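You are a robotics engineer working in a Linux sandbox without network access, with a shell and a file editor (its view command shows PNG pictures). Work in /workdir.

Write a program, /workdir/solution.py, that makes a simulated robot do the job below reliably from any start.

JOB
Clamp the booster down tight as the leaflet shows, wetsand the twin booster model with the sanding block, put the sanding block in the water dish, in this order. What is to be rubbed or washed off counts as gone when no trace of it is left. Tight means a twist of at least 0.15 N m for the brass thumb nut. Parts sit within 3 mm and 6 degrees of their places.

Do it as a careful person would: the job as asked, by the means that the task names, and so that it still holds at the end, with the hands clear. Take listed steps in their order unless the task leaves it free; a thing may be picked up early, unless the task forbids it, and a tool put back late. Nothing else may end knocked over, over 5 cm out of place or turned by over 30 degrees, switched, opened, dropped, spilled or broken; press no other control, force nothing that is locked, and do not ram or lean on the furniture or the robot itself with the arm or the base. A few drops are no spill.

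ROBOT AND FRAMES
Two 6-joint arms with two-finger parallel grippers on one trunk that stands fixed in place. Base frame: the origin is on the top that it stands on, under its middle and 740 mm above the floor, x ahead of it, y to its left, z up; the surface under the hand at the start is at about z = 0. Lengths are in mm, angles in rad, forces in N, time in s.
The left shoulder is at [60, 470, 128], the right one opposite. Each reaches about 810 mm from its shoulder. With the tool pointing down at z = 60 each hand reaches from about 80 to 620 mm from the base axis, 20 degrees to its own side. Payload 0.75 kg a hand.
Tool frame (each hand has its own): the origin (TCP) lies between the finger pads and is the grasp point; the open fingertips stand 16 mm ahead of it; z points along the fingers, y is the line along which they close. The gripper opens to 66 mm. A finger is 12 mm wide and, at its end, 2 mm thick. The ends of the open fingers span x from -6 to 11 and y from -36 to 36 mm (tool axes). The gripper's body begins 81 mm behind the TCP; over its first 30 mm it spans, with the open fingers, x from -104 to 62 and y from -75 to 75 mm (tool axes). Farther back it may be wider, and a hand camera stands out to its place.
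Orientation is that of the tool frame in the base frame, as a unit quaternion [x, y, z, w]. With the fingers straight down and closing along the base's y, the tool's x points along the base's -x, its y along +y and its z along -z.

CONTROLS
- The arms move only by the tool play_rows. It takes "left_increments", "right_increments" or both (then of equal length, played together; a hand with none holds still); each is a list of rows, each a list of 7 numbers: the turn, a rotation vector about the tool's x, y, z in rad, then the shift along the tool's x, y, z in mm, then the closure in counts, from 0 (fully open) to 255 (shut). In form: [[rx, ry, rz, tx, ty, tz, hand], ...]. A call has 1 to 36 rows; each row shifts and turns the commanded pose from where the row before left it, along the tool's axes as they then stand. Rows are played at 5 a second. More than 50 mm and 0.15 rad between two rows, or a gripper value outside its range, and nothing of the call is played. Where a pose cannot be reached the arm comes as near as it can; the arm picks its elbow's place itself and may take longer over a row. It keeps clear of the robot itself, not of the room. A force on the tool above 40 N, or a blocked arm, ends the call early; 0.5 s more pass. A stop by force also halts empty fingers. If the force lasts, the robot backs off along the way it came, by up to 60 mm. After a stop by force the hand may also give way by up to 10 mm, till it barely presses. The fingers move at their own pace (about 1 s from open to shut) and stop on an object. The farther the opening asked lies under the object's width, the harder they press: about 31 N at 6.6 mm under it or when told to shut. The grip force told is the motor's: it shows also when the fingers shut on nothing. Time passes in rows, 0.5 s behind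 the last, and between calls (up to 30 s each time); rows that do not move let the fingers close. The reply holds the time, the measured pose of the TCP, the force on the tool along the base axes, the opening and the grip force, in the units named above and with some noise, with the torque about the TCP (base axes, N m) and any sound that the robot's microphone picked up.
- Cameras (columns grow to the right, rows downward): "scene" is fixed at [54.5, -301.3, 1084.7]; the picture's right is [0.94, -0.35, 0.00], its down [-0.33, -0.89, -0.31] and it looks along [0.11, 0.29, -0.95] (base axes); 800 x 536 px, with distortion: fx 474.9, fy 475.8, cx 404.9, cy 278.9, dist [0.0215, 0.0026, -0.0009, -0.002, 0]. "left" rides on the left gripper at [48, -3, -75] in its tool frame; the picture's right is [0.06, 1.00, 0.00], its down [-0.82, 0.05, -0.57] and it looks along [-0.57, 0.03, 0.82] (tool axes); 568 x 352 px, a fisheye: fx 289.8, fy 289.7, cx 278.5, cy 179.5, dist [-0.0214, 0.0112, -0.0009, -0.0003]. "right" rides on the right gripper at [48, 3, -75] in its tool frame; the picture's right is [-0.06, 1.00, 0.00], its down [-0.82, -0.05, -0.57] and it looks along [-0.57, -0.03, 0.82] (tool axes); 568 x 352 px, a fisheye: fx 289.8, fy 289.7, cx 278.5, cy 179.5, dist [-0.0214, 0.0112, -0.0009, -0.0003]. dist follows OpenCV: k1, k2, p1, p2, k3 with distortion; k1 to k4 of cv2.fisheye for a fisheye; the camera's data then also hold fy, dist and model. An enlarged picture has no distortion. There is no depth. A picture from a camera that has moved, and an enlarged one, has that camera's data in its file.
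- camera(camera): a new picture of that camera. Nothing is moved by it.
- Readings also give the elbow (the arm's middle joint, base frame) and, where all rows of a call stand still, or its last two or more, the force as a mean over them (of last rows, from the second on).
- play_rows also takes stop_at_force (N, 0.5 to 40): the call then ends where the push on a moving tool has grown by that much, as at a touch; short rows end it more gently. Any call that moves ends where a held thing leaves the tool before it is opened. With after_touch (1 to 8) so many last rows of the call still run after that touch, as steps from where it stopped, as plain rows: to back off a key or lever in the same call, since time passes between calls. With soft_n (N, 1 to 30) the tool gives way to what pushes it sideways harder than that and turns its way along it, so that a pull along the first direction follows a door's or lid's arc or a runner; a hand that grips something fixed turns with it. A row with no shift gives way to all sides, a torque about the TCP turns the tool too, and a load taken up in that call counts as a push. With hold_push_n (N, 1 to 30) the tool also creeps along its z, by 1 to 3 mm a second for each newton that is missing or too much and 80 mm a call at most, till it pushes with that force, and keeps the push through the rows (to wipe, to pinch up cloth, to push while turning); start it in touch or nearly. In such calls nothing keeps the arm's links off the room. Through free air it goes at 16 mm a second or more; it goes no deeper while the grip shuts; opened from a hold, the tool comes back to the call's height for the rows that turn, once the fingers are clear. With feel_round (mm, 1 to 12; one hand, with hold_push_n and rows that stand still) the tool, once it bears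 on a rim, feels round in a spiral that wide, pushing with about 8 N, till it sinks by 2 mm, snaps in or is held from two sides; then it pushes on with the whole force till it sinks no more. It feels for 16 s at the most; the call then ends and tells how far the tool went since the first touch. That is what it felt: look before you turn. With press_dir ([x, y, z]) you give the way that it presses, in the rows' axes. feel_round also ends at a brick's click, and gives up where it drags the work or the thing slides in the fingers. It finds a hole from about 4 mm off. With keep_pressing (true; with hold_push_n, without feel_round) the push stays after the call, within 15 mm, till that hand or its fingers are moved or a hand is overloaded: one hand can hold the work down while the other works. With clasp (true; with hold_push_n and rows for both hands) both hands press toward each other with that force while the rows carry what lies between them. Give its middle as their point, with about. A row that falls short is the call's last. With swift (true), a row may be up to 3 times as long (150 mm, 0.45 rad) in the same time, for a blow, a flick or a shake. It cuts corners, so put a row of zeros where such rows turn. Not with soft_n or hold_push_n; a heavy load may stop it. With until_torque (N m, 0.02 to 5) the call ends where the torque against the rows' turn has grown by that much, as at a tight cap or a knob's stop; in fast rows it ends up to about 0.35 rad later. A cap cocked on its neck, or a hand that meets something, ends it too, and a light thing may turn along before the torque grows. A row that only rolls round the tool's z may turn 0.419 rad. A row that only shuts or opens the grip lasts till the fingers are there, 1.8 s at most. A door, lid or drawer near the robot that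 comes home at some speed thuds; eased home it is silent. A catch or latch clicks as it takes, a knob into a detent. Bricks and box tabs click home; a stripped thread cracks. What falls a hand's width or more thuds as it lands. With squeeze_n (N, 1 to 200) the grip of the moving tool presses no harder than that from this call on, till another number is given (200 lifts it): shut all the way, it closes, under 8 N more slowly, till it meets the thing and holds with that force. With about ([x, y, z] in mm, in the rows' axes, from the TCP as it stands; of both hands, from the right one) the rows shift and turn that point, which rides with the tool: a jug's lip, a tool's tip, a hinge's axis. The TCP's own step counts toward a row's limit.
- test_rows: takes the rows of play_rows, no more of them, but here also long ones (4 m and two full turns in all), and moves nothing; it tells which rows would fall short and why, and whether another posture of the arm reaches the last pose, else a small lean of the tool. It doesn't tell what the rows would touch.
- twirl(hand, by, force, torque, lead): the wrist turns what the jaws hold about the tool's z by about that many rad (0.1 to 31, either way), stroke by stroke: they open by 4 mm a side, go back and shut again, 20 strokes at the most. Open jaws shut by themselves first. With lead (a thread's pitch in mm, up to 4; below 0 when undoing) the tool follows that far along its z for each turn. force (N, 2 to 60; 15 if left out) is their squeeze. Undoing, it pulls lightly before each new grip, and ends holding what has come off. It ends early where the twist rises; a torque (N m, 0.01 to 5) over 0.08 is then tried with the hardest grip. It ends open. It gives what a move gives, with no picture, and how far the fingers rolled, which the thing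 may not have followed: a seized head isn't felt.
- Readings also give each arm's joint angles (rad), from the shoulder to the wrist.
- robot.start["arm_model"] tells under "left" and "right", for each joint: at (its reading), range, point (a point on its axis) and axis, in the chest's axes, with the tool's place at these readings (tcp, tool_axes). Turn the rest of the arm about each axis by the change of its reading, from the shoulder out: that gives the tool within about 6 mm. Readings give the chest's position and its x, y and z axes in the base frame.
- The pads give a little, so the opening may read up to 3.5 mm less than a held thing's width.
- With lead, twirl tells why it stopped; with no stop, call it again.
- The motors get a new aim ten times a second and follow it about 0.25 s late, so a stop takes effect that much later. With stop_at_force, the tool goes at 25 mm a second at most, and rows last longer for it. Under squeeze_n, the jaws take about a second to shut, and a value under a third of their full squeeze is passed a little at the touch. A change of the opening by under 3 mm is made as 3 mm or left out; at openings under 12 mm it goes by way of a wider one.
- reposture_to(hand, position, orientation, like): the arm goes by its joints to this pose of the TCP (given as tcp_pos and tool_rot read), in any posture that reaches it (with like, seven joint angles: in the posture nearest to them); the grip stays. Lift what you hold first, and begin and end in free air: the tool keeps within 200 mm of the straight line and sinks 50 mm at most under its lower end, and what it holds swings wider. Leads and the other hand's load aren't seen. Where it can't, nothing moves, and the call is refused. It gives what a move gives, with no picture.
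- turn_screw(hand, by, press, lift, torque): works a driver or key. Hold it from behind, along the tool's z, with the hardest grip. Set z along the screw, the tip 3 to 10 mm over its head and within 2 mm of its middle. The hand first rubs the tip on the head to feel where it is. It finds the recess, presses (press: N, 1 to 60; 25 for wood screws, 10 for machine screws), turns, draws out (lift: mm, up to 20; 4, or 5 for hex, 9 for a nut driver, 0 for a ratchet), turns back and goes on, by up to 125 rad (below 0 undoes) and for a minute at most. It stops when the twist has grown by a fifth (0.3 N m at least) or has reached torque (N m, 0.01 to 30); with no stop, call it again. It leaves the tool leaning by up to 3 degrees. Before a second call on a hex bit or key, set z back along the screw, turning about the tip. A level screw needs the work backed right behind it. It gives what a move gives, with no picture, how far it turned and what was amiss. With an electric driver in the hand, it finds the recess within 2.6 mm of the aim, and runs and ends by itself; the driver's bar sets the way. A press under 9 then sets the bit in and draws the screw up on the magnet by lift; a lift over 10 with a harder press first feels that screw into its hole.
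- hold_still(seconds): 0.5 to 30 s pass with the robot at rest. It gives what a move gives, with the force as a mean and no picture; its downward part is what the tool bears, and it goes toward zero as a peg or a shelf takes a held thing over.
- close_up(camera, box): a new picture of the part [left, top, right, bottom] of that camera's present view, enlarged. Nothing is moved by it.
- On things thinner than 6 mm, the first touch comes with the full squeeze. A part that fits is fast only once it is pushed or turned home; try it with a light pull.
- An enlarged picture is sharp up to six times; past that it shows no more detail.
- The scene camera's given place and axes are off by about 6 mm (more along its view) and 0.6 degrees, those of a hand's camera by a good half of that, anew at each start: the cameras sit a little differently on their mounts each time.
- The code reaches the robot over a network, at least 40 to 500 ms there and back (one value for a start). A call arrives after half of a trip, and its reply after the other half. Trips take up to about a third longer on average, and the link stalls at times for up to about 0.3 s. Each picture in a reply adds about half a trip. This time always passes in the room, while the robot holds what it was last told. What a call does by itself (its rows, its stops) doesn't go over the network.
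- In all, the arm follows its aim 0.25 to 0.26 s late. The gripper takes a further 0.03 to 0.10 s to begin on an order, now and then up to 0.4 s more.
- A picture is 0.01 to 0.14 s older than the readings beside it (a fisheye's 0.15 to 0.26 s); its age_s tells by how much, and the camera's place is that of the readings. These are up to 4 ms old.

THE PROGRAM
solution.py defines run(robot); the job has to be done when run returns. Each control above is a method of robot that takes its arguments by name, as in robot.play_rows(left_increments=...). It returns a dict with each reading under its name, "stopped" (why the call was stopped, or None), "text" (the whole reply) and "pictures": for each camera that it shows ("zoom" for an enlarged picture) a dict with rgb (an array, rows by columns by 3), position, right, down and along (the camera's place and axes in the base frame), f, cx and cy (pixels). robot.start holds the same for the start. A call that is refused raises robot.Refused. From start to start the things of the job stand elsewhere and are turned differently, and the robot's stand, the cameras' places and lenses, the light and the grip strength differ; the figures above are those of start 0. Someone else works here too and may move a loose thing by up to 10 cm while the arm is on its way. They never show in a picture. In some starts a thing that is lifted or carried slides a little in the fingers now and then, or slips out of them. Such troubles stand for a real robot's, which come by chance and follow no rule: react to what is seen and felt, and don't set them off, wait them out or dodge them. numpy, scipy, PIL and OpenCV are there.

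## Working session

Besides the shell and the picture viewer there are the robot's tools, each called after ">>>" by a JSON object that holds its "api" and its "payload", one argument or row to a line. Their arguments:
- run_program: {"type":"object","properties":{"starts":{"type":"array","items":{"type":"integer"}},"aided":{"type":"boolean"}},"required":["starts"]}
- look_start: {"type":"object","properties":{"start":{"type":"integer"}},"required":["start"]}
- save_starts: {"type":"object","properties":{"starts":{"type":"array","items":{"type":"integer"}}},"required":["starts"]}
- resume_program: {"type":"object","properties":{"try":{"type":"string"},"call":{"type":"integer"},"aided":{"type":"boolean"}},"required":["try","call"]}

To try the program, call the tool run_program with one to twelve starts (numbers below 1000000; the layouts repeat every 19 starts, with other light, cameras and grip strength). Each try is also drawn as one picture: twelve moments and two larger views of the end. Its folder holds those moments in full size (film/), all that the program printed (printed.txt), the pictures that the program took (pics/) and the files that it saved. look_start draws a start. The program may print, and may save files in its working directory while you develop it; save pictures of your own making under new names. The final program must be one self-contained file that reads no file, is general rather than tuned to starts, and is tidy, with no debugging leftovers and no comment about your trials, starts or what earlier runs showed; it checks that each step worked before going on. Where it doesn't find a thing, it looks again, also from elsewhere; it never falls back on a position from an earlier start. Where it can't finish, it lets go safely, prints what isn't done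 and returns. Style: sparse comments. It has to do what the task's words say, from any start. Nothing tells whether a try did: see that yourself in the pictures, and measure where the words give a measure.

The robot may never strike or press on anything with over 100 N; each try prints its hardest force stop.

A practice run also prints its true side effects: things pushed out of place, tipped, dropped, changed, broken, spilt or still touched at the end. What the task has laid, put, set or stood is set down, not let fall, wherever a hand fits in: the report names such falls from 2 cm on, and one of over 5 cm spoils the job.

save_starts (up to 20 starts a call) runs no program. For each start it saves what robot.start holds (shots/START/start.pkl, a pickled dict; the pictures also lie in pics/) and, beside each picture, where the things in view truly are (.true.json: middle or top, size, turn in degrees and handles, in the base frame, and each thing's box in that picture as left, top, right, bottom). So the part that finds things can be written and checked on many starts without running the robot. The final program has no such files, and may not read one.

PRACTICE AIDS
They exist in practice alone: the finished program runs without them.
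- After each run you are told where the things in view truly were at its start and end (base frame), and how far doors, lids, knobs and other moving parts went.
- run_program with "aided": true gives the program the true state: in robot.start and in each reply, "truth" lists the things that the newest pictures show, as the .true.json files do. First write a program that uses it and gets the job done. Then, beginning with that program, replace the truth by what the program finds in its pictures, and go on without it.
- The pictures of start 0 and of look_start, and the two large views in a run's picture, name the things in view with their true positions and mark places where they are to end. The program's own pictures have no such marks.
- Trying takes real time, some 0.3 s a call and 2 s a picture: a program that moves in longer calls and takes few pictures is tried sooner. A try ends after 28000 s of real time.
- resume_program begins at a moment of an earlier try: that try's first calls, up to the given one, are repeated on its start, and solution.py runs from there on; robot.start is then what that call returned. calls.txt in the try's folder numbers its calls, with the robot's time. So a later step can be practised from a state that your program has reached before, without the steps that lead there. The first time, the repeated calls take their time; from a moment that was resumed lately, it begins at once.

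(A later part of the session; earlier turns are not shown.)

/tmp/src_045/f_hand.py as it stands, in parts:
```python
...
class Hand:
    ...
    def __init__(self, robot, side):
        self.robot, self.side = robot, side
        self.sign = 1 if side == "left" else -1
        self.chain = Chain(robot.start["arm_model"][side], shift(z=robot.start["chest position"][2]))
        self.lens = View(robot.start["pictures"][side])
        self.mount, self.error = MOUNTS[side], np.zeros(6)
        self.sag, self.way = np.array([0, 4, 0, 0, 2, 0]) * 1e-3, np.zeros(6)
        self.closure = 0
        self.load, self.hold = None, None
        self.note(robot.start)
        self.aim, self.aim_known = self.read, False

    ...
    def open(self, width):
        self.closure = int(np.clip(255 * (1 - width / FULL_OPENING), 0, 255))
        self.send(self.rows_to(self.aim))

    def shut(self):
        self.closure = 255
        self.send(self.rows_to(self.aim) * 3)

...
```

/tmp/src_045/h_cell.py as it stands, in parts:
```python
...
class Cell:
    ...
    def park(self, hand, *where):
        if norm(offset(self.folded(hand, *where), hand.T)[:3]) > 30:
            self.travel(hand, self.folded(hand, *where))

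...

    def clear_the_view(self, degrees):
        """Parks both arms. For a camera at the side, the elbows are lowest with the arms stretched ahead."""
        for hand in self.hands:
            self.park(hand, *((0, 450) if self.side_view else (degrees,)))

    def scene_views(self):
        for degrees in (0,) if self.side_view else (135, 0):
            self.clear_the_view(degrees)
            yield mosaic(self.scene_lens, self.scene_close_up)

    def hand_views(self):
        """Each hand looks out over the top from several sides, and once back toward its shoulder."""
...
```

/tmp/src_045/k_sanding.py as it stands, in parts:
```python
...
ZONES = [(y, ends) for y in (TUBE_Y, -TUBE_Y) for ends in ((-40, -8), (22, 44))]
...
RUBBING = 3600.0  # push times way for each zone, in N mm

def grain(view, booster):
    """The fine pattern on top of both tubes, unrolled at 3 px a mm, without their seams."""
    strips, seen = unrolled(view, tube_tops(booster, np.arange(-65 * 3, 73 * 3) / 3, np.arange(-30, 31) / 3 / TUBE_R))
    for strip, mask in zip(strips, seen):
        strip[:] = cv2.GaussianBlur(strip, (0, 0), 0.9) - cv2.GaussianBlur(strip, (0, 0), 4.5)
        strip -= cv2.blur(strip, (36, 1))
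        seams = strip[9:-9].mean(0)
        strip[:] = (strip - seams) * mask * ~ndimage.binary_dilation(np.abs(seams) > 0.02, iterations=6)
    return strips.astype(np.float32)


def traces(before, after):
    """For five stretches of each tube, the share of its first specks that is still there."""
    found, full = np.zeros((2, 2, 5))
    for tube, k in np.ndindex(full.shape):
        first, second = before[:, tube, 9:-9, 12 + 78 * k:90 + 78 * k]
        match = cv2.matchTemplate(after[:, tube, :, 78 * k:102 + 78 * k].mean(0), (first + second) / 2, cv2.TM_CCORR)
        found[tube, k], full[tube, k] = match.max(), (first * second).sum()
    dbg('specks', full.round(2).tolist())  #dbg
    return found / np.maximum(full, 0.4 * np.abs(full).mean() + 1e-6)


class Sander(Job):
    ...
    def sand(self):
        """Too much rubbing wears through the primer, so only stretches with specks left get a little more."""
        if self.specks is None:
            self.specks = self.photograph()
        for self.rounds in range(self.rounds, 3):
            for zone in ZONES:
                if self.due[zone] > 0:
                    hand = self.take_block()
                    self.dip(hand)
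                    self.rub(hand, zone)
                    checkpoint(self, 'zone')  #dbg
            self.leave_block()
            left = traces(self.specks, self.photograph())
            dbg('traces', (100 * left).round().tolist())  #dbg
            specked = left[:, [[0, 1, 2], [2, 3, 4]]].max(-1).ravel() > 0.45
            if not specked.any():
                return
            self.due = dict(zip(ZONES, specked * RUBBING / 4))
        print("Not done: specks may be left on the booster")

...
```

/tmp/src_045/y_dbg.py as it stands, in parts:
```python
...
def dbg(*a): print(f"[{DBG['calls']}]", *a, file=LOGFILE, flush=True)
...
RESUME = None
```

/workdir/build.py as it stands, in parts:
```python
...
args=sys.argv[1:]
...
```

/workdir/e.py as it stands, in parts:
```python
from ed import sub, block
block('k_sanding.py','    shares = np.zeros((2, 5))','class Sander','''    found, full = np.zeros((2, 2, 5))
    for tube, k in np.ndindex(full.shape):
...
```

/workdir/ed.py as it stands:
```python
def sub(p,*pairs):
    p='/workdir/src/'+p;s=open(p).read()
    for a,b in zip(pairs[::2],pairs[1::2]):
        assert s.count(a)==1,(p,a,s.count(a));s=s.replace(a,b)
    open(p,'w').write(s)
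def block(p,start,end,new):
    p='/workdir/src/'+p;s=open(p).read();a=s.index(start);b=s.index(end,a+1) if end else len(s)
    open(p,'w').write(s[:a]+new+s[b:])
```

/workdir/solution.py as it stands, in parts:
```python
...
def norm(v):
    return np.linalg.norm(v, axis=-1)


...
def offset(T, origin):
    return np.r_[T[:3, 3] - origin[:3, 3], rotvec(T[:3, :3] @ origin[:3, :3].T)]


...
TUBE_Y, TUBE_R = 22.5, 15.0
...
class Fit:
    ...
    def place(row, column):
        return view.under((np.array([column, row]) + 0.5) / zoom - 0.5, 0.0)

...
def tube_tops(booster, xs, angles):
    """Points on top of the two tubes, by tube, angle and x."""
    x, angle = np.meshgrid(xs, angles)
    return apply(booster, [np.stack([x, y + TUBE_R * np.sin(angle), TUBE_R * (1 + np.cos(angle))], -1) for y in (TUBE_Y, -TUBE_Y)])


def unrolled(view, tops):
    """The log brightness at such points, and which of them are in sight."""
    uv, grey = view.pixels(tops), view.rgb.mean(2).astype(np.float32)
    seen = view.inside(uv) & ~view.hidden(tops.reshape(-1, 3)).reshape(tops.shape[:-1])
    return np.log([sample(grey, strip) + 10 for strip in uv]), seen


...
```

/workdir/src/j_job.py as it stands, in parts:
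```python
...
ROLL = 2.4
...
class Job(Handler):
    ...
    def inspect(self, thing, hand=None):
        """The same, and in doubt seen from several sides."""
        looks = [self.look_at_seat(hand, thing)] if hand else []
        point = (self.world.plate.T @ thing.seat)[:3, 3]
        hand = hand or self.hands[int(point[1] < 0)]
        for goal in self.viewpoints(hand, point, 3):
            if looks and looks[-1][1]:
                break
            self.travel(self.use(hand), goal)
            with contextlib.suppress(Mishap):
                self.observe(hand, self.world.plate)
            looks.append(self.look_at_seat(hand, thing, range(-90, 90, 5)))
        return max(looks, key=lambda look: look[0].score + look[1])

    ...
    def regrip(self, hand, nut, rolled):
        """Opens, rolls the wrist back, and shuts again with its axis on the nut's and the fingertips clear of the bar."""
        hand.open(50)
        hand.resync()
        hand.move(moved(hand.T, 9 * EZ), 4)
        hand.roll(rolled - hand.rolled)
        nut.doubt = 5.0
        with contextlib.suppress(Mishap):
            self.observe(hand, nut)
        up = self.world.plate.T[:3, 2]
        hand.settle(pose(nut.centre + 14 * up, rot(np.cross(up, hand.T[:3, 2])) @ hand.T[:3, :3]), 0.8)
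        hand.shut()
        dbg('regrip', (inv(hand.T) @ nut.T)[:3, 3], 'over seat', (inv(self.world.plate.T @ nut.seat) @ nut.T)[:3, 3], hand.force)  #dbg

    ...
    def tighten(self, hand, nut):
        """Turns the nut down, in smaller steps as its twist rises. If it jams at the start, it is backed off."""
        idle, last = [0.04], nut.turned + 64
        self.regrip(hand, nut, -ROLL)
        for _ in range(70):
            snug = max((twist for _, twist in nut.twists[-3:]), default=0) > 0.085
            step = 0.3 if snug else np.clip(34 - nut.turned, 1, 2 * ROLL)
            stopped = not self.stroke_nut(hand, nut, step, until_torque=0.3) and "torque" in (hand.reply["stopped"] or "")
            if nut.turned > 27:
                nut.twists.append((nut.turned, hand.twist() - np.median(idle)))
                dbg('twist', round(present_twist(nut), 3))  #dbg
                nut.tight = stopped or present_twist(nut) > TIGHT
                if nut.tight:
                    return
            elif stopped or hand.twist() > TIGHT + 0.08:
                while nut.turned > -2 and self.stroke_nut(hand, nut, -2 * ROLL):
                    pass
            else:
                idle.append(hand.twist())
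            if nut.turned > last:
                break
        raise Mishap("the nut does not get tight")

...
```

View /workdir/v/m.png

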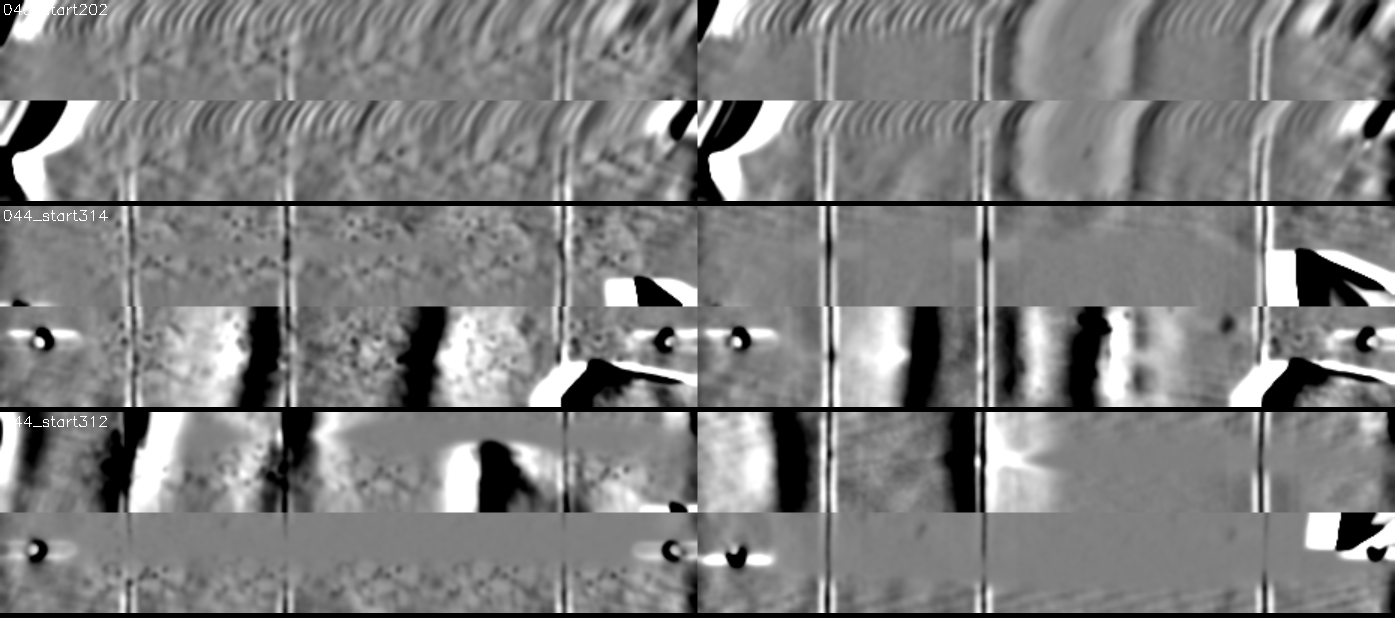

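```bash
cd /workdir && cat src/a_geom.py src/b_shapes.py
```

```text
"""Assembles the sanding cradle, wet-sands the twin booster and leaves the block in the water dish."""
import contextlib
import copy
import functools
import itertools

import cv2
import numpy as np
from scipy import ndimage
from scipy.optimize import least_squares
from scipy.spatial import ConvexHull
from scipy.spatial.transform import Rotation

DEG = np.pi / 180
EX, EY, EZ = np.eye(3)


# ---------------------------------------------------------------- poses (4 x 4, mm)

def rot(vec):
    return Rotation.from_rotvec(np.array(vec, float)).as_matrix()


def rotvec(R):
    return Rotation.from_matrix(R[:3, :3]).as_rotvec()


def pose(p=(0, 0, 0), R=None):
    T = np.eye(4)
    T[:3, 3] = p
    if R is not None:
        T[:3, :3] = R
    return T


def shift(x=0.0, y=0.0, z=0.0):
    return pose((x, y, z))


def turn(axis, angle):
    return pose(R=rot(np.asarray(axis) * angle))


def inv(T):
    return pose(-T[:3, :3].T @ T[:3, 3], T[:3, :3].T)


def apply(T, P):
    return np.asarray(P, float) @ T[:3, :3].T + T[:3, 3]


def norm(v):
    return np.linalg.norm(v, axis=-1)


def unit(v):
    return v / np.maximum(norm(v), 1e-9)[..., None]


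def moved(T, d):
    return pose(T[:3, 3] + d, T[:3, :3])


def nudged(T, x):
    """T shifted by x[:3] and turned about its own origin by x[3:], both in the outer axes."""
    return pose(T[:3, 3] + x[:3], rot(x[3:]) @ T[:3, :3])


def offset(T, origin):
    return np.r_[T[:3, 3] - origin[:3, 3], rotvec(T[:3, :3] @ origin[:3, :3].T)]


def between(A, B, count):
    """Evenly spaced poses from A (left out) to B."""
    return [nudged(A, offset(B, A) * k / count) for k in range(1, count + 1)]


def heading(T):
    return np.arctan2(T[1, 0], T[0, 0])


def slope(v):
    return np.arccos(np.clip(v[2], -1, 1))


def wrap(a, period=2 * np.pi):
    return (a + period / 2) % period - period / 2


# ---------------------------------------------------------------- shapes

class Shape:
    """Edges with their two face normals, for matching, and convex solids, for hiding and clearance."""

    def __init__(self):
        self.rows, self.solids, self.corners = [], [], []

    def edge(self, a, b, n1, n2, weight=1.0):
        """A weight of 0 marks a crease of a round face, seen only as an outline."""
        self.rows.append(np.r_[a, b, unit(np.array(n1, float)), unit(np.array(n2, float)), weight])

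    def solid(self, points):
        self.solids.append(np.unique(ConvexHull(points).equations.round(4), axis=0))
        self.corners.append(np.array(points, float))
        return self

    def prism(self, outline, x0, x1, pieces=None, weight=1.0):
        """An anticlockwise outline in (y, z), drawn out along x."""
        pts = [np.array([0.0, y, z]) for y, z in outline]
        normals = [np.cross(b - a, EX) for a, b in zip(pts, pts[1:] + pts[:1])]
        for i, (a, b) in enumerate(zip(pts, pts[1:] + pts[:1])):
            self.edge(a + x0 * EX, b + x0 * EX, normals[i], -EX, weight)
            self.edge(a + x1 * EX, b + x1 * EX, normals[i], EX, weight)
            sharp = unit(normals[i - 1]) @ unit(normals[i]) < 0.3
            self.edge(a + x0 * EX, a + x1 * EX, normals[i - 1], normals[i], weight * sharp)
        for piece in pieces or [outline]:
            self.solid([(x, y, z) for x in (x0, x1) for y, z in piece])
        return self

    def box(self, x0, x1, y0, y1, z0, z1, weight=1.0):
        return self.prism([(y0, z0), (y1, z0), (y1, z1), (y0, z1)], x0, x1, weight=weight)

    def rounded(self, points):
        """A smooth convex body, seen only by its outline."""
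        hull = ConvexHull(points)
        for i, (corners, others) in enumerate(zip(hull.simplices, hull.neighbors)):
            for k, j in enumerate(others):
                if i < j and hull.equations[i, :3] @ hull.equations[j, :3] < 0.9999:
                    self.edge(*hull.points[np.delete(corners, k)], hull.equations[i, :3], hull.equations[j, :3], 0)
        return self.solid(points)

    def lathe(self, profile, at=np.eye(4), sides=32, solid=True):
        """Rows of (radius, height, edge weight), from bottom to top, turned about the z of `at`."""
        ang = np.arange(sides + 1) * 2 * np.pi / sides
        out = np.c_[np.cos(ang), np.sin(ang), 0 * ang] @ at[:3, :3].T
        mid, up = unit(out[:-1] + out[1:]), at[:3, 2]
        rings = [at[:3, 3] + out * r * (1 + 3.3 / sides ** 2) + up * h for r, h, _ in profile]
        faces = [np.tile(-up, (sides, 1))]
        faces += [mid * (b[1] - a[1]) - up * (b[0] - a[0]) for a, b in zip(profile, profile[1:])]
        faces += [np.tile(up, (sides, 1))]
        for k, i in itertools.product(range(len(profile)), range(sides)):
            self.edge(rings[k][i], rings[k][i + 1], faces[k][i], faces[k + 1][i], profile[k][2])
            if k and profile[k][1] != profile[k - 1][1]:
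                self.edge(rings[k - 1][i], rings[k][i], faces[k][i - 1], faces[k][i], 0)
        if solid:
            self.solid(np.vstack([ring[:-1:sides // 8] for ring in rings]))
        return self

    def rim(self, radius, z, facing, weight=2.0):
        """The mouth of a hole on the z axis."""
        ang = np.arange(25) * np.pi / 12
        ring = np.c_[np.cos(ang), np.sin(ang), 0 * ang] * radius * 1.006 + z * EZ
        for a, b in zip(ring, ring[1:]):
            self.edge(a, b, facing * EZ, facing * EZ, weight)
        return self

    def add(self, part, T, edges=True):
        R = T[:3, :3].T
        if edges:
            self.rows += list(np.c_[apply(T, part.a), apply(T, part.b), part.n1 @ R, part.n2 @ R, part.weight])
        for corners in part.corners:
            self.solid(apply(T, corners))
        return self

    def done(self, gains=(0.6, 1.0, 1.0)):
        """gains: how much brightness and the two colour ratios count at its edges."""
        self.gains = np.array(gains, np.float32)
        table = np.array(self.rows).reshape(-1, 13)
        self.a, self.b, self.n1, self.n2 = (table[:, i:i + 3] for i in (0, 3, 6, 9))
        self.weight = table[:, 12]
        self.points = np.vstack(self.corners)
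        self.lo, self.hi = self.points.min(0), self.points.max(0)
        self.centre = (self.lo + self.hi) / 2
        return self

    def hides(self, P, eye, grow=-0.25):
        """Which of the points P this shape hides from the eye (all in its own frame)."""
        hidden = np.zeros(len(P), bool)
        for planes in self.solids:
            f0 = P @ planes[:, :3].T + planes[:, 3] - grow
            f1 = planes[:, :3] @ eye + planes[:, 3] - grow
            t = f0 / np.where(np.abs(f0 - f1) < 1e-9, 1e-9, f0 - f1)
            enter = np.where(f0 > 0, np.where(f1 > 0, 2.0, t), 0.0).max(1)
            leave = np.where((f0 <= 0) & (f1 > 0), t, 1.0).min(1)
            hidden |= enter < leave
        return hidden

    def distance(self, P):
        """A lower bound of the distance of each point from the shape, negative inside."""
        return np.min([(P @ planes[:, :3].T + planes[:, 3]).max(1) for planes in self.solids], axis=0)

    def seen_edges(self, eye):
        view = eye - self.a
        front1, front2 = (self.n1 * view).sum(1) > 0, (self.n2 * view).sum(1) > 0
        outline = front1 != front2
        keep = outline | (front1 & (self.weight > 0))
        weight = np.where(outline, np.maximum(self.weight, 1.0), self.weight * 0.7)
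        return self.a[keep], self.b[keep], weight[keep]


# ---------------------------------------------------------------- the things (origin: middle of the underside)

BOARD_TOP = 8.0
PLATE_TOP = 14.0
DISH_FLOOR = 5.0
STUD_X = 95.0
STUD_TIP = 86.0
PIN_TIP = 34.0
TUBE_Y, TUBE_R = 22.5, 15.0
SEAMS = np.array([-86.8, -46.0, -11.0, 50.0, 96.3])
SADDLE_SEAT, BOOSTER_SEAT, BAR_SEAT, NUT_SEAT = PLATE_TOP, 26.9, 48.5, 70.4
GREY = (1.0, 0.5, 0.5)


def plate_shape():
    s, top = Shape().box(-130, 130, -54.9, 54.9, 0, PLATE_TOP), PLATE_TOP
    signs = list(itertools.product((-1, 1), repeat=2))
    for x in (-STUD_X, 0, STUD_X):
        tip = STUD_TIP if x else PIN_TIP
        s.lathe([(2.95, top, 1), (2.95, tip - 1, 0), (2.2, tip, 0)], shift(x), 16)
        for a, b in signs:
            s.lathe([(2.9, top, 1), (2.9, top + 4.6, 0), (1.5, top + 6, 0)], shift(x + a * 10.6, b * 33.8), 16)
    for a, b in signs:
        s.lathe([(3.9, top, 1), (3.9, top + 32.5, 0), (2, top + 34.4, 0)], shift(a * 118, b * 22.45), 16)
    return s.done(GREY)


def saddle_shape():
    half = [(42, 0), (42, 20.9), (37, 20.9), (27.8, 11.9), (17.1, 11.9), (7.9, 20.9)]
    outline = half + [(-y, z) for y, z in half[::-1]]
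    horn = [(42, 11.9), (42, 20.9), (37, 20.9), (27.8, 11.9)]
    pieces = [[(-42, 0), (42, 0), (42, 11.9), (-42, 11.9)], horn, [(-y, z) for y, z in horn], outline[4:8]]
    return Shape().prism(outline, -7, 7, pieces).rim(3.5, 20.9, 1).rim(3.5, 0, -1).done()


def bar_shape():
    half = [(37.1, 12), (37.1, 0), (42, 0), (42, 22)]
    foot = [(37.1, 0), (42, 0), (42, 12), (37.1, 12)]
    pieces = [[(-42, 12), (42, 12), (42, 22), (-42, 22)], foot, [(-y, z) for y, z in foot]]
    s = Shape().prism(half + [(-y, z) for y, z in half[::-1]], -7, 7, pieces)
    s.box(-6.3, 6.3, 13.5, 31.5, 8.4, 12, 0).box(-6.3, 6.3, -31.5, -13.5, 8.4, 12, 0)
    return s.rim(3.85, 22, 1).rim(3.85, 12, -1).done((1.0, 1.7, 1.4))


def nut_shape():
    s = Shape().lathe([(6.5, 0, 1), (6.5, 6, 0)]).lathe([(12.9, 6, 0), (13.25, 6.3, 0), (13.25, 15.2, 0), (12.9, 16, 1)])
    return s.rim(3.8, 16, 1).rim(3.3, 0, -1, 1).done()


def booster_shape():
    s = Shape()
    for y in (-TUBE_Y, TUBE_Y):
        s.lathe([(13, -111, 1), (15.1, -107.5, 0), (15.1, 97, 0), (13.2, 111.4, 1)],
                shift(0, y, TUBE_R) @ turn(EY, np.pi / 2))
    for x in (-66, 82):
        for dx in (-6.2, 6.2):
            s.edge((x + dx, -8, 20), (x + dx, 8, 20), EZ, np.sign(dx) * EX, 2)
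        s.solid(list(itertools.product((x - 6, x + 6), (-8, 8), (10, 20))))
        s.solid(list(itertools.product((x - 6, x + 6), (-2, 2), (20, 33))))
    return s.done(GREY)


def block_shape():
    half, ways = np.array([22, 13.6]), [(1, 0), (0.707, 0.707), (0, 1)]
    s = Shape().rounded([(*((half - 1.5 + np.multiply(way, radius)) * signs), z) for way in ways
                         for signs in itertools.product((-1, 1), repeat=2) for radius, z in ((1.5, 0), (1.5, 22.5), (0.6, 23.9))])
    ring = np.c_[half * [(1, 1), (-1, 1), (-1, -1), (1, -1)], [4.3] * 4]
    for a, b in zip(ring, np.roll(ring, -1, 0)):
        s.edge(a + 1.5 * unit(b - a), b - 1.5 * unit(b - a), np.cross(b - a, EZ), np.cross(b - a, EZ))
    return s.done()


def dish_shape():
    s = Shape().lathe([(49, 0, 1), (53.5, 32, 1)], sides=48, solid=False).rim(50.3, 32, 1, 1)
    ring = [rot(EZ * a * DEG) @ EX for a in range(0, 361, 30)]
    for pair in zip(ring, ring[1:]):
        s.solid([way * radius + z * EZ for way in pair for radius, z in ((46, 0), (49, 0), (50.3, 32), (53.5, 32))])
    return s.solid([way * 49 + z * EZ for way in ring[1:] for z in (0, DISH_FLOOR)]).done((1, 1, 1))


@functools.lru_cache
def finger_shape(gap, length=97.0):
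    s = Shape()
    for k in (-1, 1):
        tip = np.array([[5, 0, 16], [-5, 0, 16], [-5, 1.7, 16], [5, 1.7, 16]])
        back = tip + np.array([[6.3, 0, -30], [-9.8, 2.7, -30], [-9.8, 13.1, -30], [6.3, 13.1, -30]]) * length / 30
        tip, back = (tip + gap / 2 * EY) * [1, k, 1], (back + gap / 2 * EY) * [1, k, 1]
        normals = [np.cross(tip[(i + 1) % 4] - tip[i], back[i] - tip[i]) for i in range(4)]
        normals = [n * np.sign(n @ (tip[i] - np.vstack([tip, back]).mean(0))) for i, n in enumerate(normals)]
        for i in range(4):
            s.edge(tip[i], tip[(i + 1) % 4], normals[i], EZ, 0)
            s.edge(tip[i], back[i], normals[i - 1], normals[i], 0)
        s.solid(np.vstack([tip, back]))
    return s.done(GREY)


SHAPES = {
    "plate": plate_shape(),
    "saddle": saddle_shape(),
    "bar": bar_shape(),
    "nut": nut_shape(),
    "booster": booster_shape(),
    "block": block_shape(),
    "dish": dish_shape(),
    "board": Shape().box(-400, 400, -160, 160, 0, BOARD_TOP).done(),
}
```

```bash
cd /workdir && cat src/c_vision.py src/d_search.py src/e_kin.py; cat ed.py
```

```text
# ---------------------------------------------------------------- pictures

class View:
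    """One picture with its camera. T is the camera's pose in the base frame."""

    def __init__(self, pic):
        u, _, vt = np.linalg.svd(np.column_stack([pic["right"], pic["down"], pic["along"]]))
        self.T = pose(pic["position"], u @ vt)
        self.rgb = np.asarray(pic["rgb"])
        self.size = np.array(self.rgb.shape[1::-1])
        self.f = np.array([pic["f"], pic.get("fy", pic["f"])], float)
        self.c = np.array([pic["cx"], pic["cy"]], float)
        self.model, self.dist = pic.get("model"), pic.get("dist")
        self.blockers = []

    def pixels(self, P):
        """Pixels of points given in the base frame."""
        C = (np.asarray(P, float) - self.T[:3, 3]) @ self.T[:3, :3]
        xy = C[..., :2] / np.maximum(C[..., 2:], 1e-3)
        if self.model == "fisheye":
            r = np.maximum(norm(xy), 1e-9)[..., None]
            a = np.arctan(r)
            xy = xy * a * np.polyval([*self.dist[::-1], 1], a * a) / r
        elif self.model:
            k1, k2, p1, p2, k3 = self.dist
            x, y = xy[..., 0], xy[..., 1]
            r2 = x * x + y * y
            k = np.polyval([k3, k2, k1, 1], r2)
            xy = np.stack([x * k + 2 * p1 * x * y + p2 * (r2 + 2 * x * x),
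                           y * k + 2 * p2 * x * y + p1 * (r2 + 2 * y * y)], -1)
        return xy * self.f + self.c

    def under(self, uv, z):
        """The points at height z that the pixels show, in a picture without distortion."""
        rays = np.concatenate([(uv - self.c) / self.f, np.ones_like(uv[..., :1])], -1) @ self.T[:3, :3].T
        return self.T[:3, 3] + rays * (z - self.T[2, 3]) / rays[..., 2:]

    def inside(self, uv, margin=2):
        return ((uv >= margin) & (uv <= self.size - 1 - margin)).all(-1)

    def scale(self, p):
        """Pixels per mm near the point p."""
        return self.f[0] / max((p - self.T[:3, 3]) @ self.T[:3, 2], 20.0)

    def hidden(self, P):
        out = np.zeros(len(P), bool)
        for shape, T, grow in self.blockers:
            out |= shape.hides(apply(inv(T), P), apply(inv(T), self.T[:3, 3]), grow)
        return out

    def smooth(self):
        return cv2.GaussianBlur(self.rgb.astype(np.float32), (0, 0), 0.7)


def enlarged(robot, camera, low, high):
    box = np.clip([low, high], 0, np.shape(robot.start["pictures"][camera]["rgb"])[1::-1])
    return View(robot.close_up(camera=camera, box=box.astype(int).ravel().tolist())["pictures"]["zoom"])


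def tones(rgb):
    """Log brightness and two log colour ratios: a shadow changes little but the first."""
    return np.log(rgb + 28) @ np.array([[1 / 3, 1.6, 0], [1 / 3, -1.6, 1.2], [1 / 3, 0, -1.2]], np.float32)


def sample(image, uv):
    uv = uv.astype(np.float32)
    return cv2.remap(image, uv[..., 0], uv[..., 1], cv2.INTER_LINEAR, borderMode=cv2.BORDER_REPLICATE)


def edge_points(view, shape, T, count=420, cut=True):
    """Evenly spread visible edge points (shape frame), their tangents and weights."""
    eye = apply(inv(T), view.T[:3, 3])
    a, b, weight = shape.seen_edges(eye)
    span = norm(np.cross(b - a, unit((a + b) / 2 - eye))) / norm((a + b) / 2 - eye) * weight
    total = np.r_[0, np.cumsum(span)]
    at = (np.arange(count) + 0.5) / count * total[-1]
    i = np.clip(np.searchsorted(total, at) - 1, 0, len(a) - 1)
    P = a[i] + (b - a)[i] * ((at - total[i]) / np.maximum(span[i], 1e-12))[:, None]
    world, keep = apply(T, P), ~shape.hides(P, eye)
    if cut:
        keep &= view.inside(view.pixels(world), 3) & ((world - view.T[:3, 3]) @ view.T[:3, 2] > 15) & ~view.hidden(world)
    return P[keep], unit(b - a)[i][keep], np.minimum(weight[i][keep], 1.0)


def enough(view, shape, T, count):
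    """How many edge points to ask for, so that about count of them are in sight."""
    return int(count / np.clip(len(edge_points(view, shape, T, 100)[0]) / 80, 0.2, 1))


def edge_frames(view, T, P, tangent):
    uv = view.pixels(apply(T, P))
    along = unit(view.pixels(apply(T, P + 0.1 * tangent)) - uv)
    return uv, along, along[:, ::-1] * [1, -1]


def edge_peaks(view, uv, along, across, reach, gains, keep=4):
    """The clearest picture edges across each model edge: signed distances (px) and clarity (0 to 1)."""
    s = np.arange(-reach - 2, reach + 3, dtype=float)
    grid = uv[:, None] + s[None, :, None] * across[:, None]
    lines = [sample(view.smooth, grid + k * along[:, None]) for k in (-1.5, 0, 1.5)]
    mean = sum(lines) / 3
    step, tone = norm(mean[:, 2:] - mean[:, :-2]), tones(mean)
    before, here, after = step[:, :-2], step[:, 1:-1], step[:, 2:]
    contrast = norm((tone[:, 3:-1] - tone[:, 1:-3]) * gains)
    sideways = norm((tones(lines[2]) - tones(lines[0]))[:, 2:-2] * gains)
    strength = np.maximum(contrast - 0.7 * sideways - 0.012, 0) * ((here >= before) & (here > after))
    fine = 0.5 * (before - after) / np.minimum(before - 2 * here + after, -1e-9)
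    place = s[2:-2] + np.clip(fine, -0.5, 0.5)
    best = np.argsort(-strength, axis=1)[:, :keep]
    strength = np.take_along_axis(strength, best, 1)
    return np.take_along_axis(place, best, 1), strength ** 2 / (strength ** 2 + 0.07 ** 2)


def pixel_rates(view, T, P, across):
    """How far each edge point moves across its edge (px) per unit of a nudge of T."""
    world = apply(T, P)
    uv = view.pixels(world)
    rates = np.stack([((view.pixels(world + 0.05 * e) - uv) * across).sum(1) / 0.05 for e in np.eye(3)], 1)
    return np.c_[rates, np.cross(world - T[:3, 3], rates)]


class Fit:
    """A pose, the share of its edges found (in all, and in the worst direction) and in sight, and its information."""

    def __init__(self, T, score=0.0, worst=0.0, sight=0.0, info=None):
        self.T, self.score, self.worst, self.sight, self.info = T, score, worst, sight, info


def fit_edges(view, shape, T, prior, reaches=(16, 8, 4, 3), anchor=None, count=420):
    """Refines the pose T on the picture's edges. prior: 6 x 6 information of the offset from the anchor."""
    anchor = T if anchor is None else anchor
    count = enough(view, shape, T, count)
    for reach in reaches:
        P, tangent, weight = edge_points(view, shape, T, count)
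        if len(P) < 12:
            return Fit(T)
        uv, along, across = edge_frames(view, T, P, tangent)
        place, clarity = edge_peaks(view, uv, along, across, reach, shape.gains, 4 if reach < 10 else 6)
        J, x, start = pixel_rates(view, T, P, across), np.zeros(6), offset(T, anchor)
        for sigma in np.geomspace(reach * 0.55, max(reach * 0.16, 0.6), 7):
            miss = place - (J @ x)[:, None]
            like = clarity * np.exp(-0.5 * (miss / sigma) ** 2)
            share = like / (like.sum(1, keepdims=True) + 0.15) * weight[:, None] * 0.2 / sigma ** 2
            H = (J * share.sum(1)[:, None]).T @ J + prior
            x = x + np.linalg.solve(H, J.T @ (share * miss).sum(1) - prior @ (start + x))
        T = nudged(T, x)
    miss = place - (J @ x)[:, None]
    hit = (clarity * np.exp(-0.5 * (miss / 1.0) ** 2)).max(1)
    ways = np.arange(12) * np.pi / 12
    facing = (across @ [np.cos(ways), np.sin(ways)]) ** 4 * weight[:, None] + 1e-6
    return Fit(T, hit @ weight / weight.sum(), (hit @ facing / facing.sum(0)).min(), len(P) / count, H)


def belief(mm, degrees, axes=np.eye(3)):
    """Information matrix from standard deviations along the given axes."""
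    sigma = np.r_[np.broadcast_to(mm, 3), np.broadcast_to(degrees, 3) * DEG]
    both = np.kron(np.eye(2), axes)
    return both @ np.diag(sigma ** -2.0) @ both.T



def edge_maps(rgb, gains, zoom):
    """How clear an edge of each of eight directions lies at or next to each pixel of the resized picture."""
    small = cv2.resize(rgb, None, fx=zoom, fy=zoom, interpolation=cv2.INTER_AREA if zoom < 1 else cv2.INTER_LINEAR)
    tone = tones(cv2.GaussianBlur(small.astype(np.float32), (0, 0), 0.7)) * gains
    gx, gy = (cv2.Sobel(tone, cv2.CV_32F, *d, ksize=3, scale=0.25) for d in ((1, 0), (0, 1)))
    xx, xy, yy = (gx * gx).sum(2), (gx * gy).sum(2), (gy * gy).sum(2)
    angles = np.arange(8, dtype=np.float32) * np.pi / 8
    steps = [np.sqrt(np.abs(c * c * xx + 2 * c * s * xy + s * s * yy)) for c, s in zip(np.cos(angles), np.sin(angles))]
    maps = []
    for k in range(8):
        strength = np.maximum(steps[k] - steps[k - 4] - 0.012, 0) ** 2
        maps.append(cv2.GaussianBlur(strength / (strength + 0.07 ** 2), (0, 0), 0.6))
    return np.pad(maps, ((0, 0), (1, 1), (1, 1)))


def edge_ways(across):
    return np.round(np.arctan2(across[:, 1], across[:, 0]) * 8 / np.pi).astype(int) % 8


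def sweep(view, shape, starts, mm, keep=4):
    """The best matches among level shifts of the poses in starts, by up to mm."""
    step = max(1.3, mm / 24)
    zoom = min(1.5 / (step * view.scale(starts[0][:3, 3])), 1.0)
    line = np.arange(-(mm // step), mm // step + 1) * step
    shifts = np.stack(np.meshgrid(line, line, 0.0), -1).reshape(-1, 3)
    corners = shifts[[0, len(line) - 1, -len(line), -1], None]
    span = view.pixels(np.vstack([apply(T, shape.points) for T in starts]) + corners).reshape(-1, 2)
    low = np.clip(span.min(0) - 12, 0, view.size - 24).astype(int)
    high = np.clip(span.max(0) + 12, low + 24, view.size).astype(int)
    maps = edge_maps(view.rgb[low[1]:high[1], low[0]:high[0]], shape.gains, zoom)
    found, count = [], enough(view, shape, starts[0], 150)
    for T in starts:
        P, tangent, weight = edge_points(view, shape, T, count)
        if len(P) < 12:
            continue
        way = edge_ways(edge_frames(view, T, P, tangent)[2])
        uv = np.round((view.pixels(apply(T, P) + shifts[:, None]) - low + 0.5) * zoom + 0.5).astype(int)
        uv = np.clip(uv, 0, np.array(maps.shape[:0:-1]) - 1)
        score = (maps[way, uv[..., 1], uv[..., 0]] @ weight / weight.sum()).reshape(len(line), -1)
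        peaks = np.flatnonzero(score == ndimage.maximum_filter(score, 5))
        found += [(score.flat[i], moved(T, shifts[i])) for i in peaks[np.argsort(-score.flat[peaks])[:keep]]]
    return [T for _, T in sorted(found, key=lambda item: -item[0])[:keep]]


def turned(T, degrees, step=3.0):
    """T turned about the vertical in steps, by up to so many degrees either way."""
    count = int(np.ceil(degrees / step))
    return [nudged(T, np.r_[0, 0, 0, 0, 0, k * step * DEG]) for k in sorted(range(-count, count + 1), key=abs)]


def best_fit(view, shape, starts, prior, anchor=None, shakes=4):
    """The best edge fit from the starts, and from poses scattered round the leader."""
    px = view.scale(starts[0][:3, 3])
    reaches = [int(np.clip(mm * px, least, 22)) for mm, least in ((4, 6), (2, 4), (1, 3), (0.6, 3))]
    fits = [(fit_edges(view, shape, T, prior, reaches, anchor), T) for T in starts]
    best, start = max(fits, key=lambda item: item[0].score)
    noise = np.random.default_rng(0)
    spread = np.minimum(np.sqrt(np.diag(np.linalg.inv(prior))), [1.5, 1.5, 2.5, 0.06, 0.06, 0.03])
    for _ in range(shakes):
        fit = fit_edges(view, shape, nudged(best.T, noise.normal(0, spread)), prior, reaches[1:],
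                        start if anchor is None else anchor)
        best = max(best, fit, key=lambda item: item.score)
    return best


def overhead(views, low=(0, -590), high=(600, 510), px=1.5):
    """Pictures taken from one place, joined as if the camera had looked straight down on the top."""
    eye = views[0].T[:3, 3]
    xs, ys = np.arange(low[0] + 1.5 / px, high[0], 4 / px), np.arange(high[1] - 1.5 / px, low[1], -4 / px)
    ground = np.stack([*np.meshgrid(xs, ys), np.zeros((len(ys), len(xs)))], -1)
    rgb, depth = np.zeros((4 * len(ys), 4 * len(xs), 3), np.uint8), np.zeros((4 * len(ys), 4 * len(xs)), np.float32)
    for view in views:
        uv = cv2.resize(view.pixels(ground).astype(np.float32), None, fx=4, fy=4)
        margin = np.minimum(uv, view.size.astype(np.float32) - 1 - uv).min(-1)
        rgb[margin > depth] = sample(view.rgb, uv)[margin > depth]
        depth = np.maximum(depth, margin)
    rgb[depth == 0] = rgb[depth > 0].mean(0)
    return View(dict(rgb=rgb, position=eye, right=EX, down=-EY, along=-EZ, f=px * eye[2],
                     cx=(eye[0] - low[0]) * px, cy=(high[1] - eye[1]) * px))


def mosaic(lens, close_up):
    """What a camera sees of the top, joined from enlarged parts of its view."""
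    grid = np.stack(np.meshgrid(np.arange(20, 561, 20), np.arange(-540, 461, 20), 10.0), -1).reshape(-1, 3)
    grid = grid[lens.inside(lens.pixels(grid)) & ~lens.hidden(grid)]
    uv, tile = lens.pixels(grid), lens.size * lens.scale(grid.mean(0)) / 1.7
    corner = (uv.min(0) + uv.max(0) - np.ceil(np.ptp(uv, axis=0) / tile) * tile) / 2
    return overhead([close_up(corner + cell * tile - 4, corner + (cell + 1) * tile + 4)
                     for cell in np.unique((uv - corner) // tile, axis=0)])


def scan(view, shape, starts, step, bonus, keep):
    """The best matches anywhere in an overhead view, among level shifts of the poses in starts."""
    zoom = view.T[2, 3] / (view.f[0] * step)
    maps, border = edge_maps(view.rgb, shape.gains, zoom)[:, 1:-1, 1:-1], int(norm(shape.hi - shape.lo) / step) + 20
    rows, columns = maps.shape[1:]
    maps = np.pad(maps, ((0, 0), (border, border), (border, border)))
    cell = int(view.T[2, 3] * (0.1 + 0.03 * step) / step)
    score, choice = np.zeros((rows, columns), np.float32), np.zeros((rows, columns), int)

    def place(row, column):
        return view.under((np.array([column, row]) + 0.5) / zoom - 0.5, 0.0)

    for r, c in itertools.product(range(0, rows, cell), range(0, columns, cell)):
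        best, chosen = score[r:r + cell, c:c + cell], choice[r:r + cell, c:c + cell]
        h, w = best.shape
        windows = np.lib.stride_tricks.sliding_window_view(maps, (h, w), (1, 2))
        for i, start in enumerate(starts):
            T = moved(start, place(r + h // 2, c + w // 2))
            P, tangent, weight = edge_points(view, shape, T, 100, cut=False)
            uv, _, across = edge_frames(view, T, P, tangent)
            u, v = np.round((uv + 0.5) * zoom - 0.5).astype(int).T + border - [[w // 2], [h // 2]]
            seen = windows[edge_ways(across), v.clip(0, windows.shape[1] - 1), u.clip(0, windows.shape[2] - 1)]
            ways = (tangent[:, :2].T ** 2 * weight).astype(np.float32)
            here = np.sqrt(np.tensordot(ways / ways.sum(1, keepdims=True), seen, 1).prod(0))
            chosen[here > best], best[here > best] = i, here[here > best]
    score += cv2.resize(bonus, (columns, rows))
    peaks = np.argwhere(score == ndimage.maximum_filter(score, int(min(shape.hi - shape.lo) / step) * 2 + 1))
    return [moved(starts[choice[r, c]], place(r, c)) for r, c in sorted(peaks, key=lambda p: -score[p[0], p[1]])[:keep]]

# ---------------------------------------------------------------- arm geometry

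JOINTS = [0, 1, 3, 4, 5, 6]
DOWN = np.diag([-1.0, 1.0, -1.0])


def screw(axis, point, angle):
    K = np.array([[0, -axis[2], axis[1]], [axis[2], 0, -axis[0]], [-axis[1], axis[0], 0]])
    R = np.eye(3) + np.sin(angle) * K + (1 - np.cos(angle)) * K @ K
    return pose(point - R @ point, R)


def angle_about(axis, a, b):
    a, b = a - axis * (axis @ a), b - axis * (axis @ b)
    return np.arctan2(axis @ np.cross(a, b), a @ b)


class Chain:
    """Six joints: a turntable, two parallel hinges and a ball wrist."""

    def __init__(self, model, chest):
        self.range = np.array(model["range"], float)[JOINTS]
        self.axes = unit(np.array(model["axis"], float)[JOINTS]) @ chest[:3, :3].T
        self.points = apply(chest, np.array(model["point"], float)[JOINTS])
        u, _, vt = np.linalg.svd(np.array(model["tool_axes"], float).T)
        self.tool = chest @ pose(model["tcp"], u @ vt)
        links = self.links(-np.array(model["at"], float)[JOINTS])
        self.axes = np.array([T[:3, :3] @ a for T, a in zip(links, self.axes)])
        self.points = np.array([apply(T, p) for T, p in zip(links, self.points)])
        self.tool = links[-1] @ self.tool
        self.shoulder, self.wrist = self.points[1], apply(inv(self.tool), self.points[4])
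        self.upper, self.fore = self.points[2] - self.points[1], self.points[4] - self.points[2]
        self.span = norm(self.upper) + norm(self.fore)

    def links(self, q):
        return list(itertools.accumulate(map(screw, self.axes, self.points, q), np.matmul))

    def forward(self, q):
        return self.links(q)[-1] @ self.tool

    def jacobian(self, q):
        links = self.links(q)
        tip = (links[-1] @ self.tool)[:3, 3]
        axes = np.array([T[:3, :3] @ a for T, a in zip(links, self.axes)])
        points = np.array([apply(T, p) for T, p in zip(links, self.points)])
        return np.vstack([np.cross(axes, tip - points).T, axes.T])

    def slack(self, T):
        """How much farther the wrist could be stretched out, in mm."""
        return self.span - norm(apply(T, self.wrist) - self.shoulder)

    def refine(self, q, T):
        """The joint angles next to q that give the pose T."""
        weights = np.array([1, 1, 1, 200, 200, 200])
        for _ in range(2):
            J = self.jacobian(q) * weights[:, None]
            q = q + np.linalg.solve(J.T @ J + 10 * np.eye(6), J.T @ (offset(T, self.forward(q)) * weights))
        return q

    def inverse(self, T):
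        """Joint angles with the elbow up and the wrist bent down, for a pose within reach."""
        a, w = self.axes, apply(T, self.wrist) - self.shoulder
        q = np.zeros(6)
        q[0] = angle_about(a[0], EX, w)
        w = screw(a[0], np.zeros(3), -q[0])[:3, :3] @ w
        bend = (w @ w - self.upper @ self.upper - self.fore @ self.fore) / (2 * norm(self.upper) * norm(self.fore))
        q[2] = np.arccos(np.clip(bend, -1, 1)) * np.sign(a[2][1]) - angle_about(a[2], self.upper, self.fore)
        q[1] = angle_about(a[1], self.upper + screw(a[2], np.zeros(3), q[2])[:3, :3] @ self.fore, w)
        R = self.links(q[:3])[-1][:3, :3].T @ T[:3, :3] @ self.tool[:3, :3].T
        spin = R @ a[5]
        q[4] = np.arccos(np.clip(spin @ a[5], -1, 1))
        q[3] = angle_about(a[3], screw(a[4], np.zeros(3), q[4])[:3, :3] @ a[5], spin)
        rest = (screw(a[3], np.zeros(3), q[3]) @ screw(a[4], np.zeros(3), q[4]))[:3, :3].T @ R
        q[5] = angle_about(a[5], a[4], rest @ a[4])
        return q

def sub(p,*pairs):
    p='/workdir/src/'+p;s=open(p).read()
    for a,b in zip(pairs[::2],pairs[1::2]):
        assert s.count(a)==1,(p,a,s.count(a));s=s.replace(a,b)
    open(p,'w').write(s)
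def block(p,start,end,new):
    p='/workdir/src/'+p;s=open(p).read();a=s.index(start);b=s.index(end,a+1) if end else len(s)
    open(p,'w').write(s[:a]+new+s[b:])
```

```bash
cd /workdir && cp -r src /tmp/src_045b && python - <<'E'
from ed import sub, block
block('k_sanding.py','def grain(','def traces(','''def grain(view, booster):
    """The fine pattern on top of both tubes, unrolled at 3 px a mm, without their seams and the edges of shadows."""
    strips, seen = unrolled(view, tube_tops(booster, np.arange(-65 * 3, 73 * 3) / 3, np.arange(-30, 31) / 3 / TUBE_R))
    for strip, mask in zip(strips, seen):
        coarse = cv2.GaussianBlur(strip, (0, 0), 4.5)
        shadows = np.hypot(*np.gradient(coarse - np.median(coarse, axis=1, keepdims=True))) > 0.012
        strip[:] = cv2.GaussianBlur(strip, (0, 0), 0.9) - coarse
        strip -= cv2.blur(strip, (36, 1))
        seams = strip[9:-9].mean(0)
        strip[:] = (strip - seams) * mask * ~ndimage.binary_dilation(shadows | (np.abs(seams) > 0.02), iterations=6)
    return strips.astype(np.float32)


''')
sub('k_sanding.py','        for self.rounds in range(self.rounds, 3):\n','        while self.rounds < 3:\n',
'            self.due = dict(zip(ZONES, specked * RUBBING / 4))\n','            self.due, self.rounds = dict(zip(ZONES, specked * RUBBING / 4)), self.rounds + 1\n')
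sub('h_cell.py','''    def clear_the_view(self, degrees):
        """Parks both arms. For a camera at the side, the elbows are lowest with the arms stretched ahead."""
        for hand in self.hands:
            self.park(hand, *((0, 450) if self.side_view else (degrees,)))

    def scene_views(self):
        for degrees in (0,) if self.side_view else (135, 0):
            self.clear_the_view(degrees)
            yield''','''    def scene_views(self):
        """For a camera at the side, the elbows are least in the way with the arms stretched ahead."""
        for where in [(0, 450)] if self.side_view else [(135,), (0,)]:
            for hand in self.hands:
                self.park(hand, *where)
            yield''')
sub('j_job.py','"""The same, and in doubt seen from several sides."""','"""The best of several looks at the thing on its seat, from other sides till one shows it in its place."""',
'''        hand.shut()
        dbg('regrip\'''','''        hand.shut()
        hand.gripped_at = hand.T
        dbg('regrip\'''',
'''            if nut.turned > 27:
''','''            if nut.turned > 27 and norm(offset(hand.T, hand.gripped_at)[:2]) > 3.5:
                dbg('rolls off')  #dbg
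                self.regrip(hand, nut, -ROLL)
            elif nut.turned > 27:
''',
'''"""Turns the nut down, in smaller steps as its twist rises. If it jams at the start, it is backed off."""''',
'''"""Turns the nut down in ever smaller steps. It is backed off if it jams early, and gripped anew if it rolls out."""''')
sub('f_hand.py','        self.load, self.hold = None, None\n','        self.load, self.hold, self.grasp, self.gripped_at, self.tips = None, None, None, None, None\n')
E
grep -n "hand.grasp\b\|\.grasp\b" src/y_dbg.py | cut -c1-200
cat > lint.py <<'E'
import ast,re,sys,collections
src=open('solution.py').read();tree=ast.parse(src)
loads=collections.Counter();attrs=collections.Counter()
for n in ast.walk(tree):
    if isinstance(n,ast.Name) and isinstance(n.ctx,ast.Load): loads[n.id]+=1
    if isinstance(n,ast.Attribute) and isinstance(n.ctx,ast.Load): attrs[n.attr]+=1
for n in ast.walk(tree):
    if isinstance(n,(ast.FunctionDef,ast.ClassDef)) and not loads[n.name] and not attrs[n.name] and not n.name.startswith('__'): print('unused def',n.name)
    if isinstance(n,ast.Attribute) and isinstance(n.ctx,ast.Store) and not attrs[n.attr]: print('unused attr',n.attr,n.lineno)
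    if isinstance(n,(ast.Import,ast.ImportFrom)):
        for a in n.names:
            if not loads[a.asname or a.name]: print('unused import',a.name)
    if isinstance(n,ast.FunctionDef):
        L={m.id for m in ast.walk(n) if isinstance(m,ast.Name) and isinstance(m.ctx,ast.Load)}
        for m in ast.walk(n):
            if isinstance(m,ast.Name) and isinstance(m.ctx,ast.Store) and m.id not in L and m.id!='_': print('unused var',n.name,m.id)
        for a in n.args.args:
            if a.arg not in L and a.arg!='self': print('unused arg',n.name,a.arg)
import builtins
defined={n.name for n in ast.walk(tree) if isinstance(n,(ast.FunctionDef,ast.ClassDef))}|{n.id for n in ast.walk(tree) if isinstance(n,ast.Name) and isinstance(n.ctx,ast.Store)}|{a.arg for n in ast.walk(tree) if isinstance(n,ast.arguments) for a in n.args+[x for x in (n.vararg,n.kwarg) if x]}|{a.asname or a.name for n in ast.walk(tree) if isinstance(n,(ast.Import,ast.ImportFrom)) for a in n.names}|{n.name for n in ast.walk(tree) if isinstance(n,ast.ExceptHandler)}|set(dir(builtins))
print('undefined',set(loads)-defined)
for n in tree.body:
    if isinstance(n,ast.Assign):
        for m in ast.walk(n):
            if isinstance(m,ast.Name) and isinstance(m.ctx,ast.Store) and not loads[m.id]: print('unused const',m.id)
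L=src.split('\n')
print('long',[(i+1,len(l)) for i,l in enumerate(L) if len(l)>130])
print('blank',[src[:m.start()].count('\n') for m in re.finditer(r'\n{4,}',src)],[src[:m.start()].count('\n') for m in re.finditer(r'[^\n]\n\n?# ----',src)])
print('dbg',re.findall(r'.*(?:dbg|checkpoint|RESUME|open\(\')\b.*',src)[:5])
E
python build.py final && python lint.py
```

```text
39:                 hands=[dict(keep(h, ('robot', 'chain', 'lens', 'load', 'grasp', 'reply')), load=w.things.index(h.load) if h.load else None, grasp=vars(h.grasp) if h.load else None) for h in job.ha
53:        if h.load: h.grasp = Grasp((0, 0, 0), EX, 0); vars(h.grasp).update(d['grasp'])
2109 lines
unused def run
unused var adjust left
undefined set()
long [(912, 131), (1050, 137), (1073, 136), (1086, 131), (1106, 132), (1188, 134), (1348, 137), (1509, 142)]
blank [466, 664, 1030] [588]
dbg []
```

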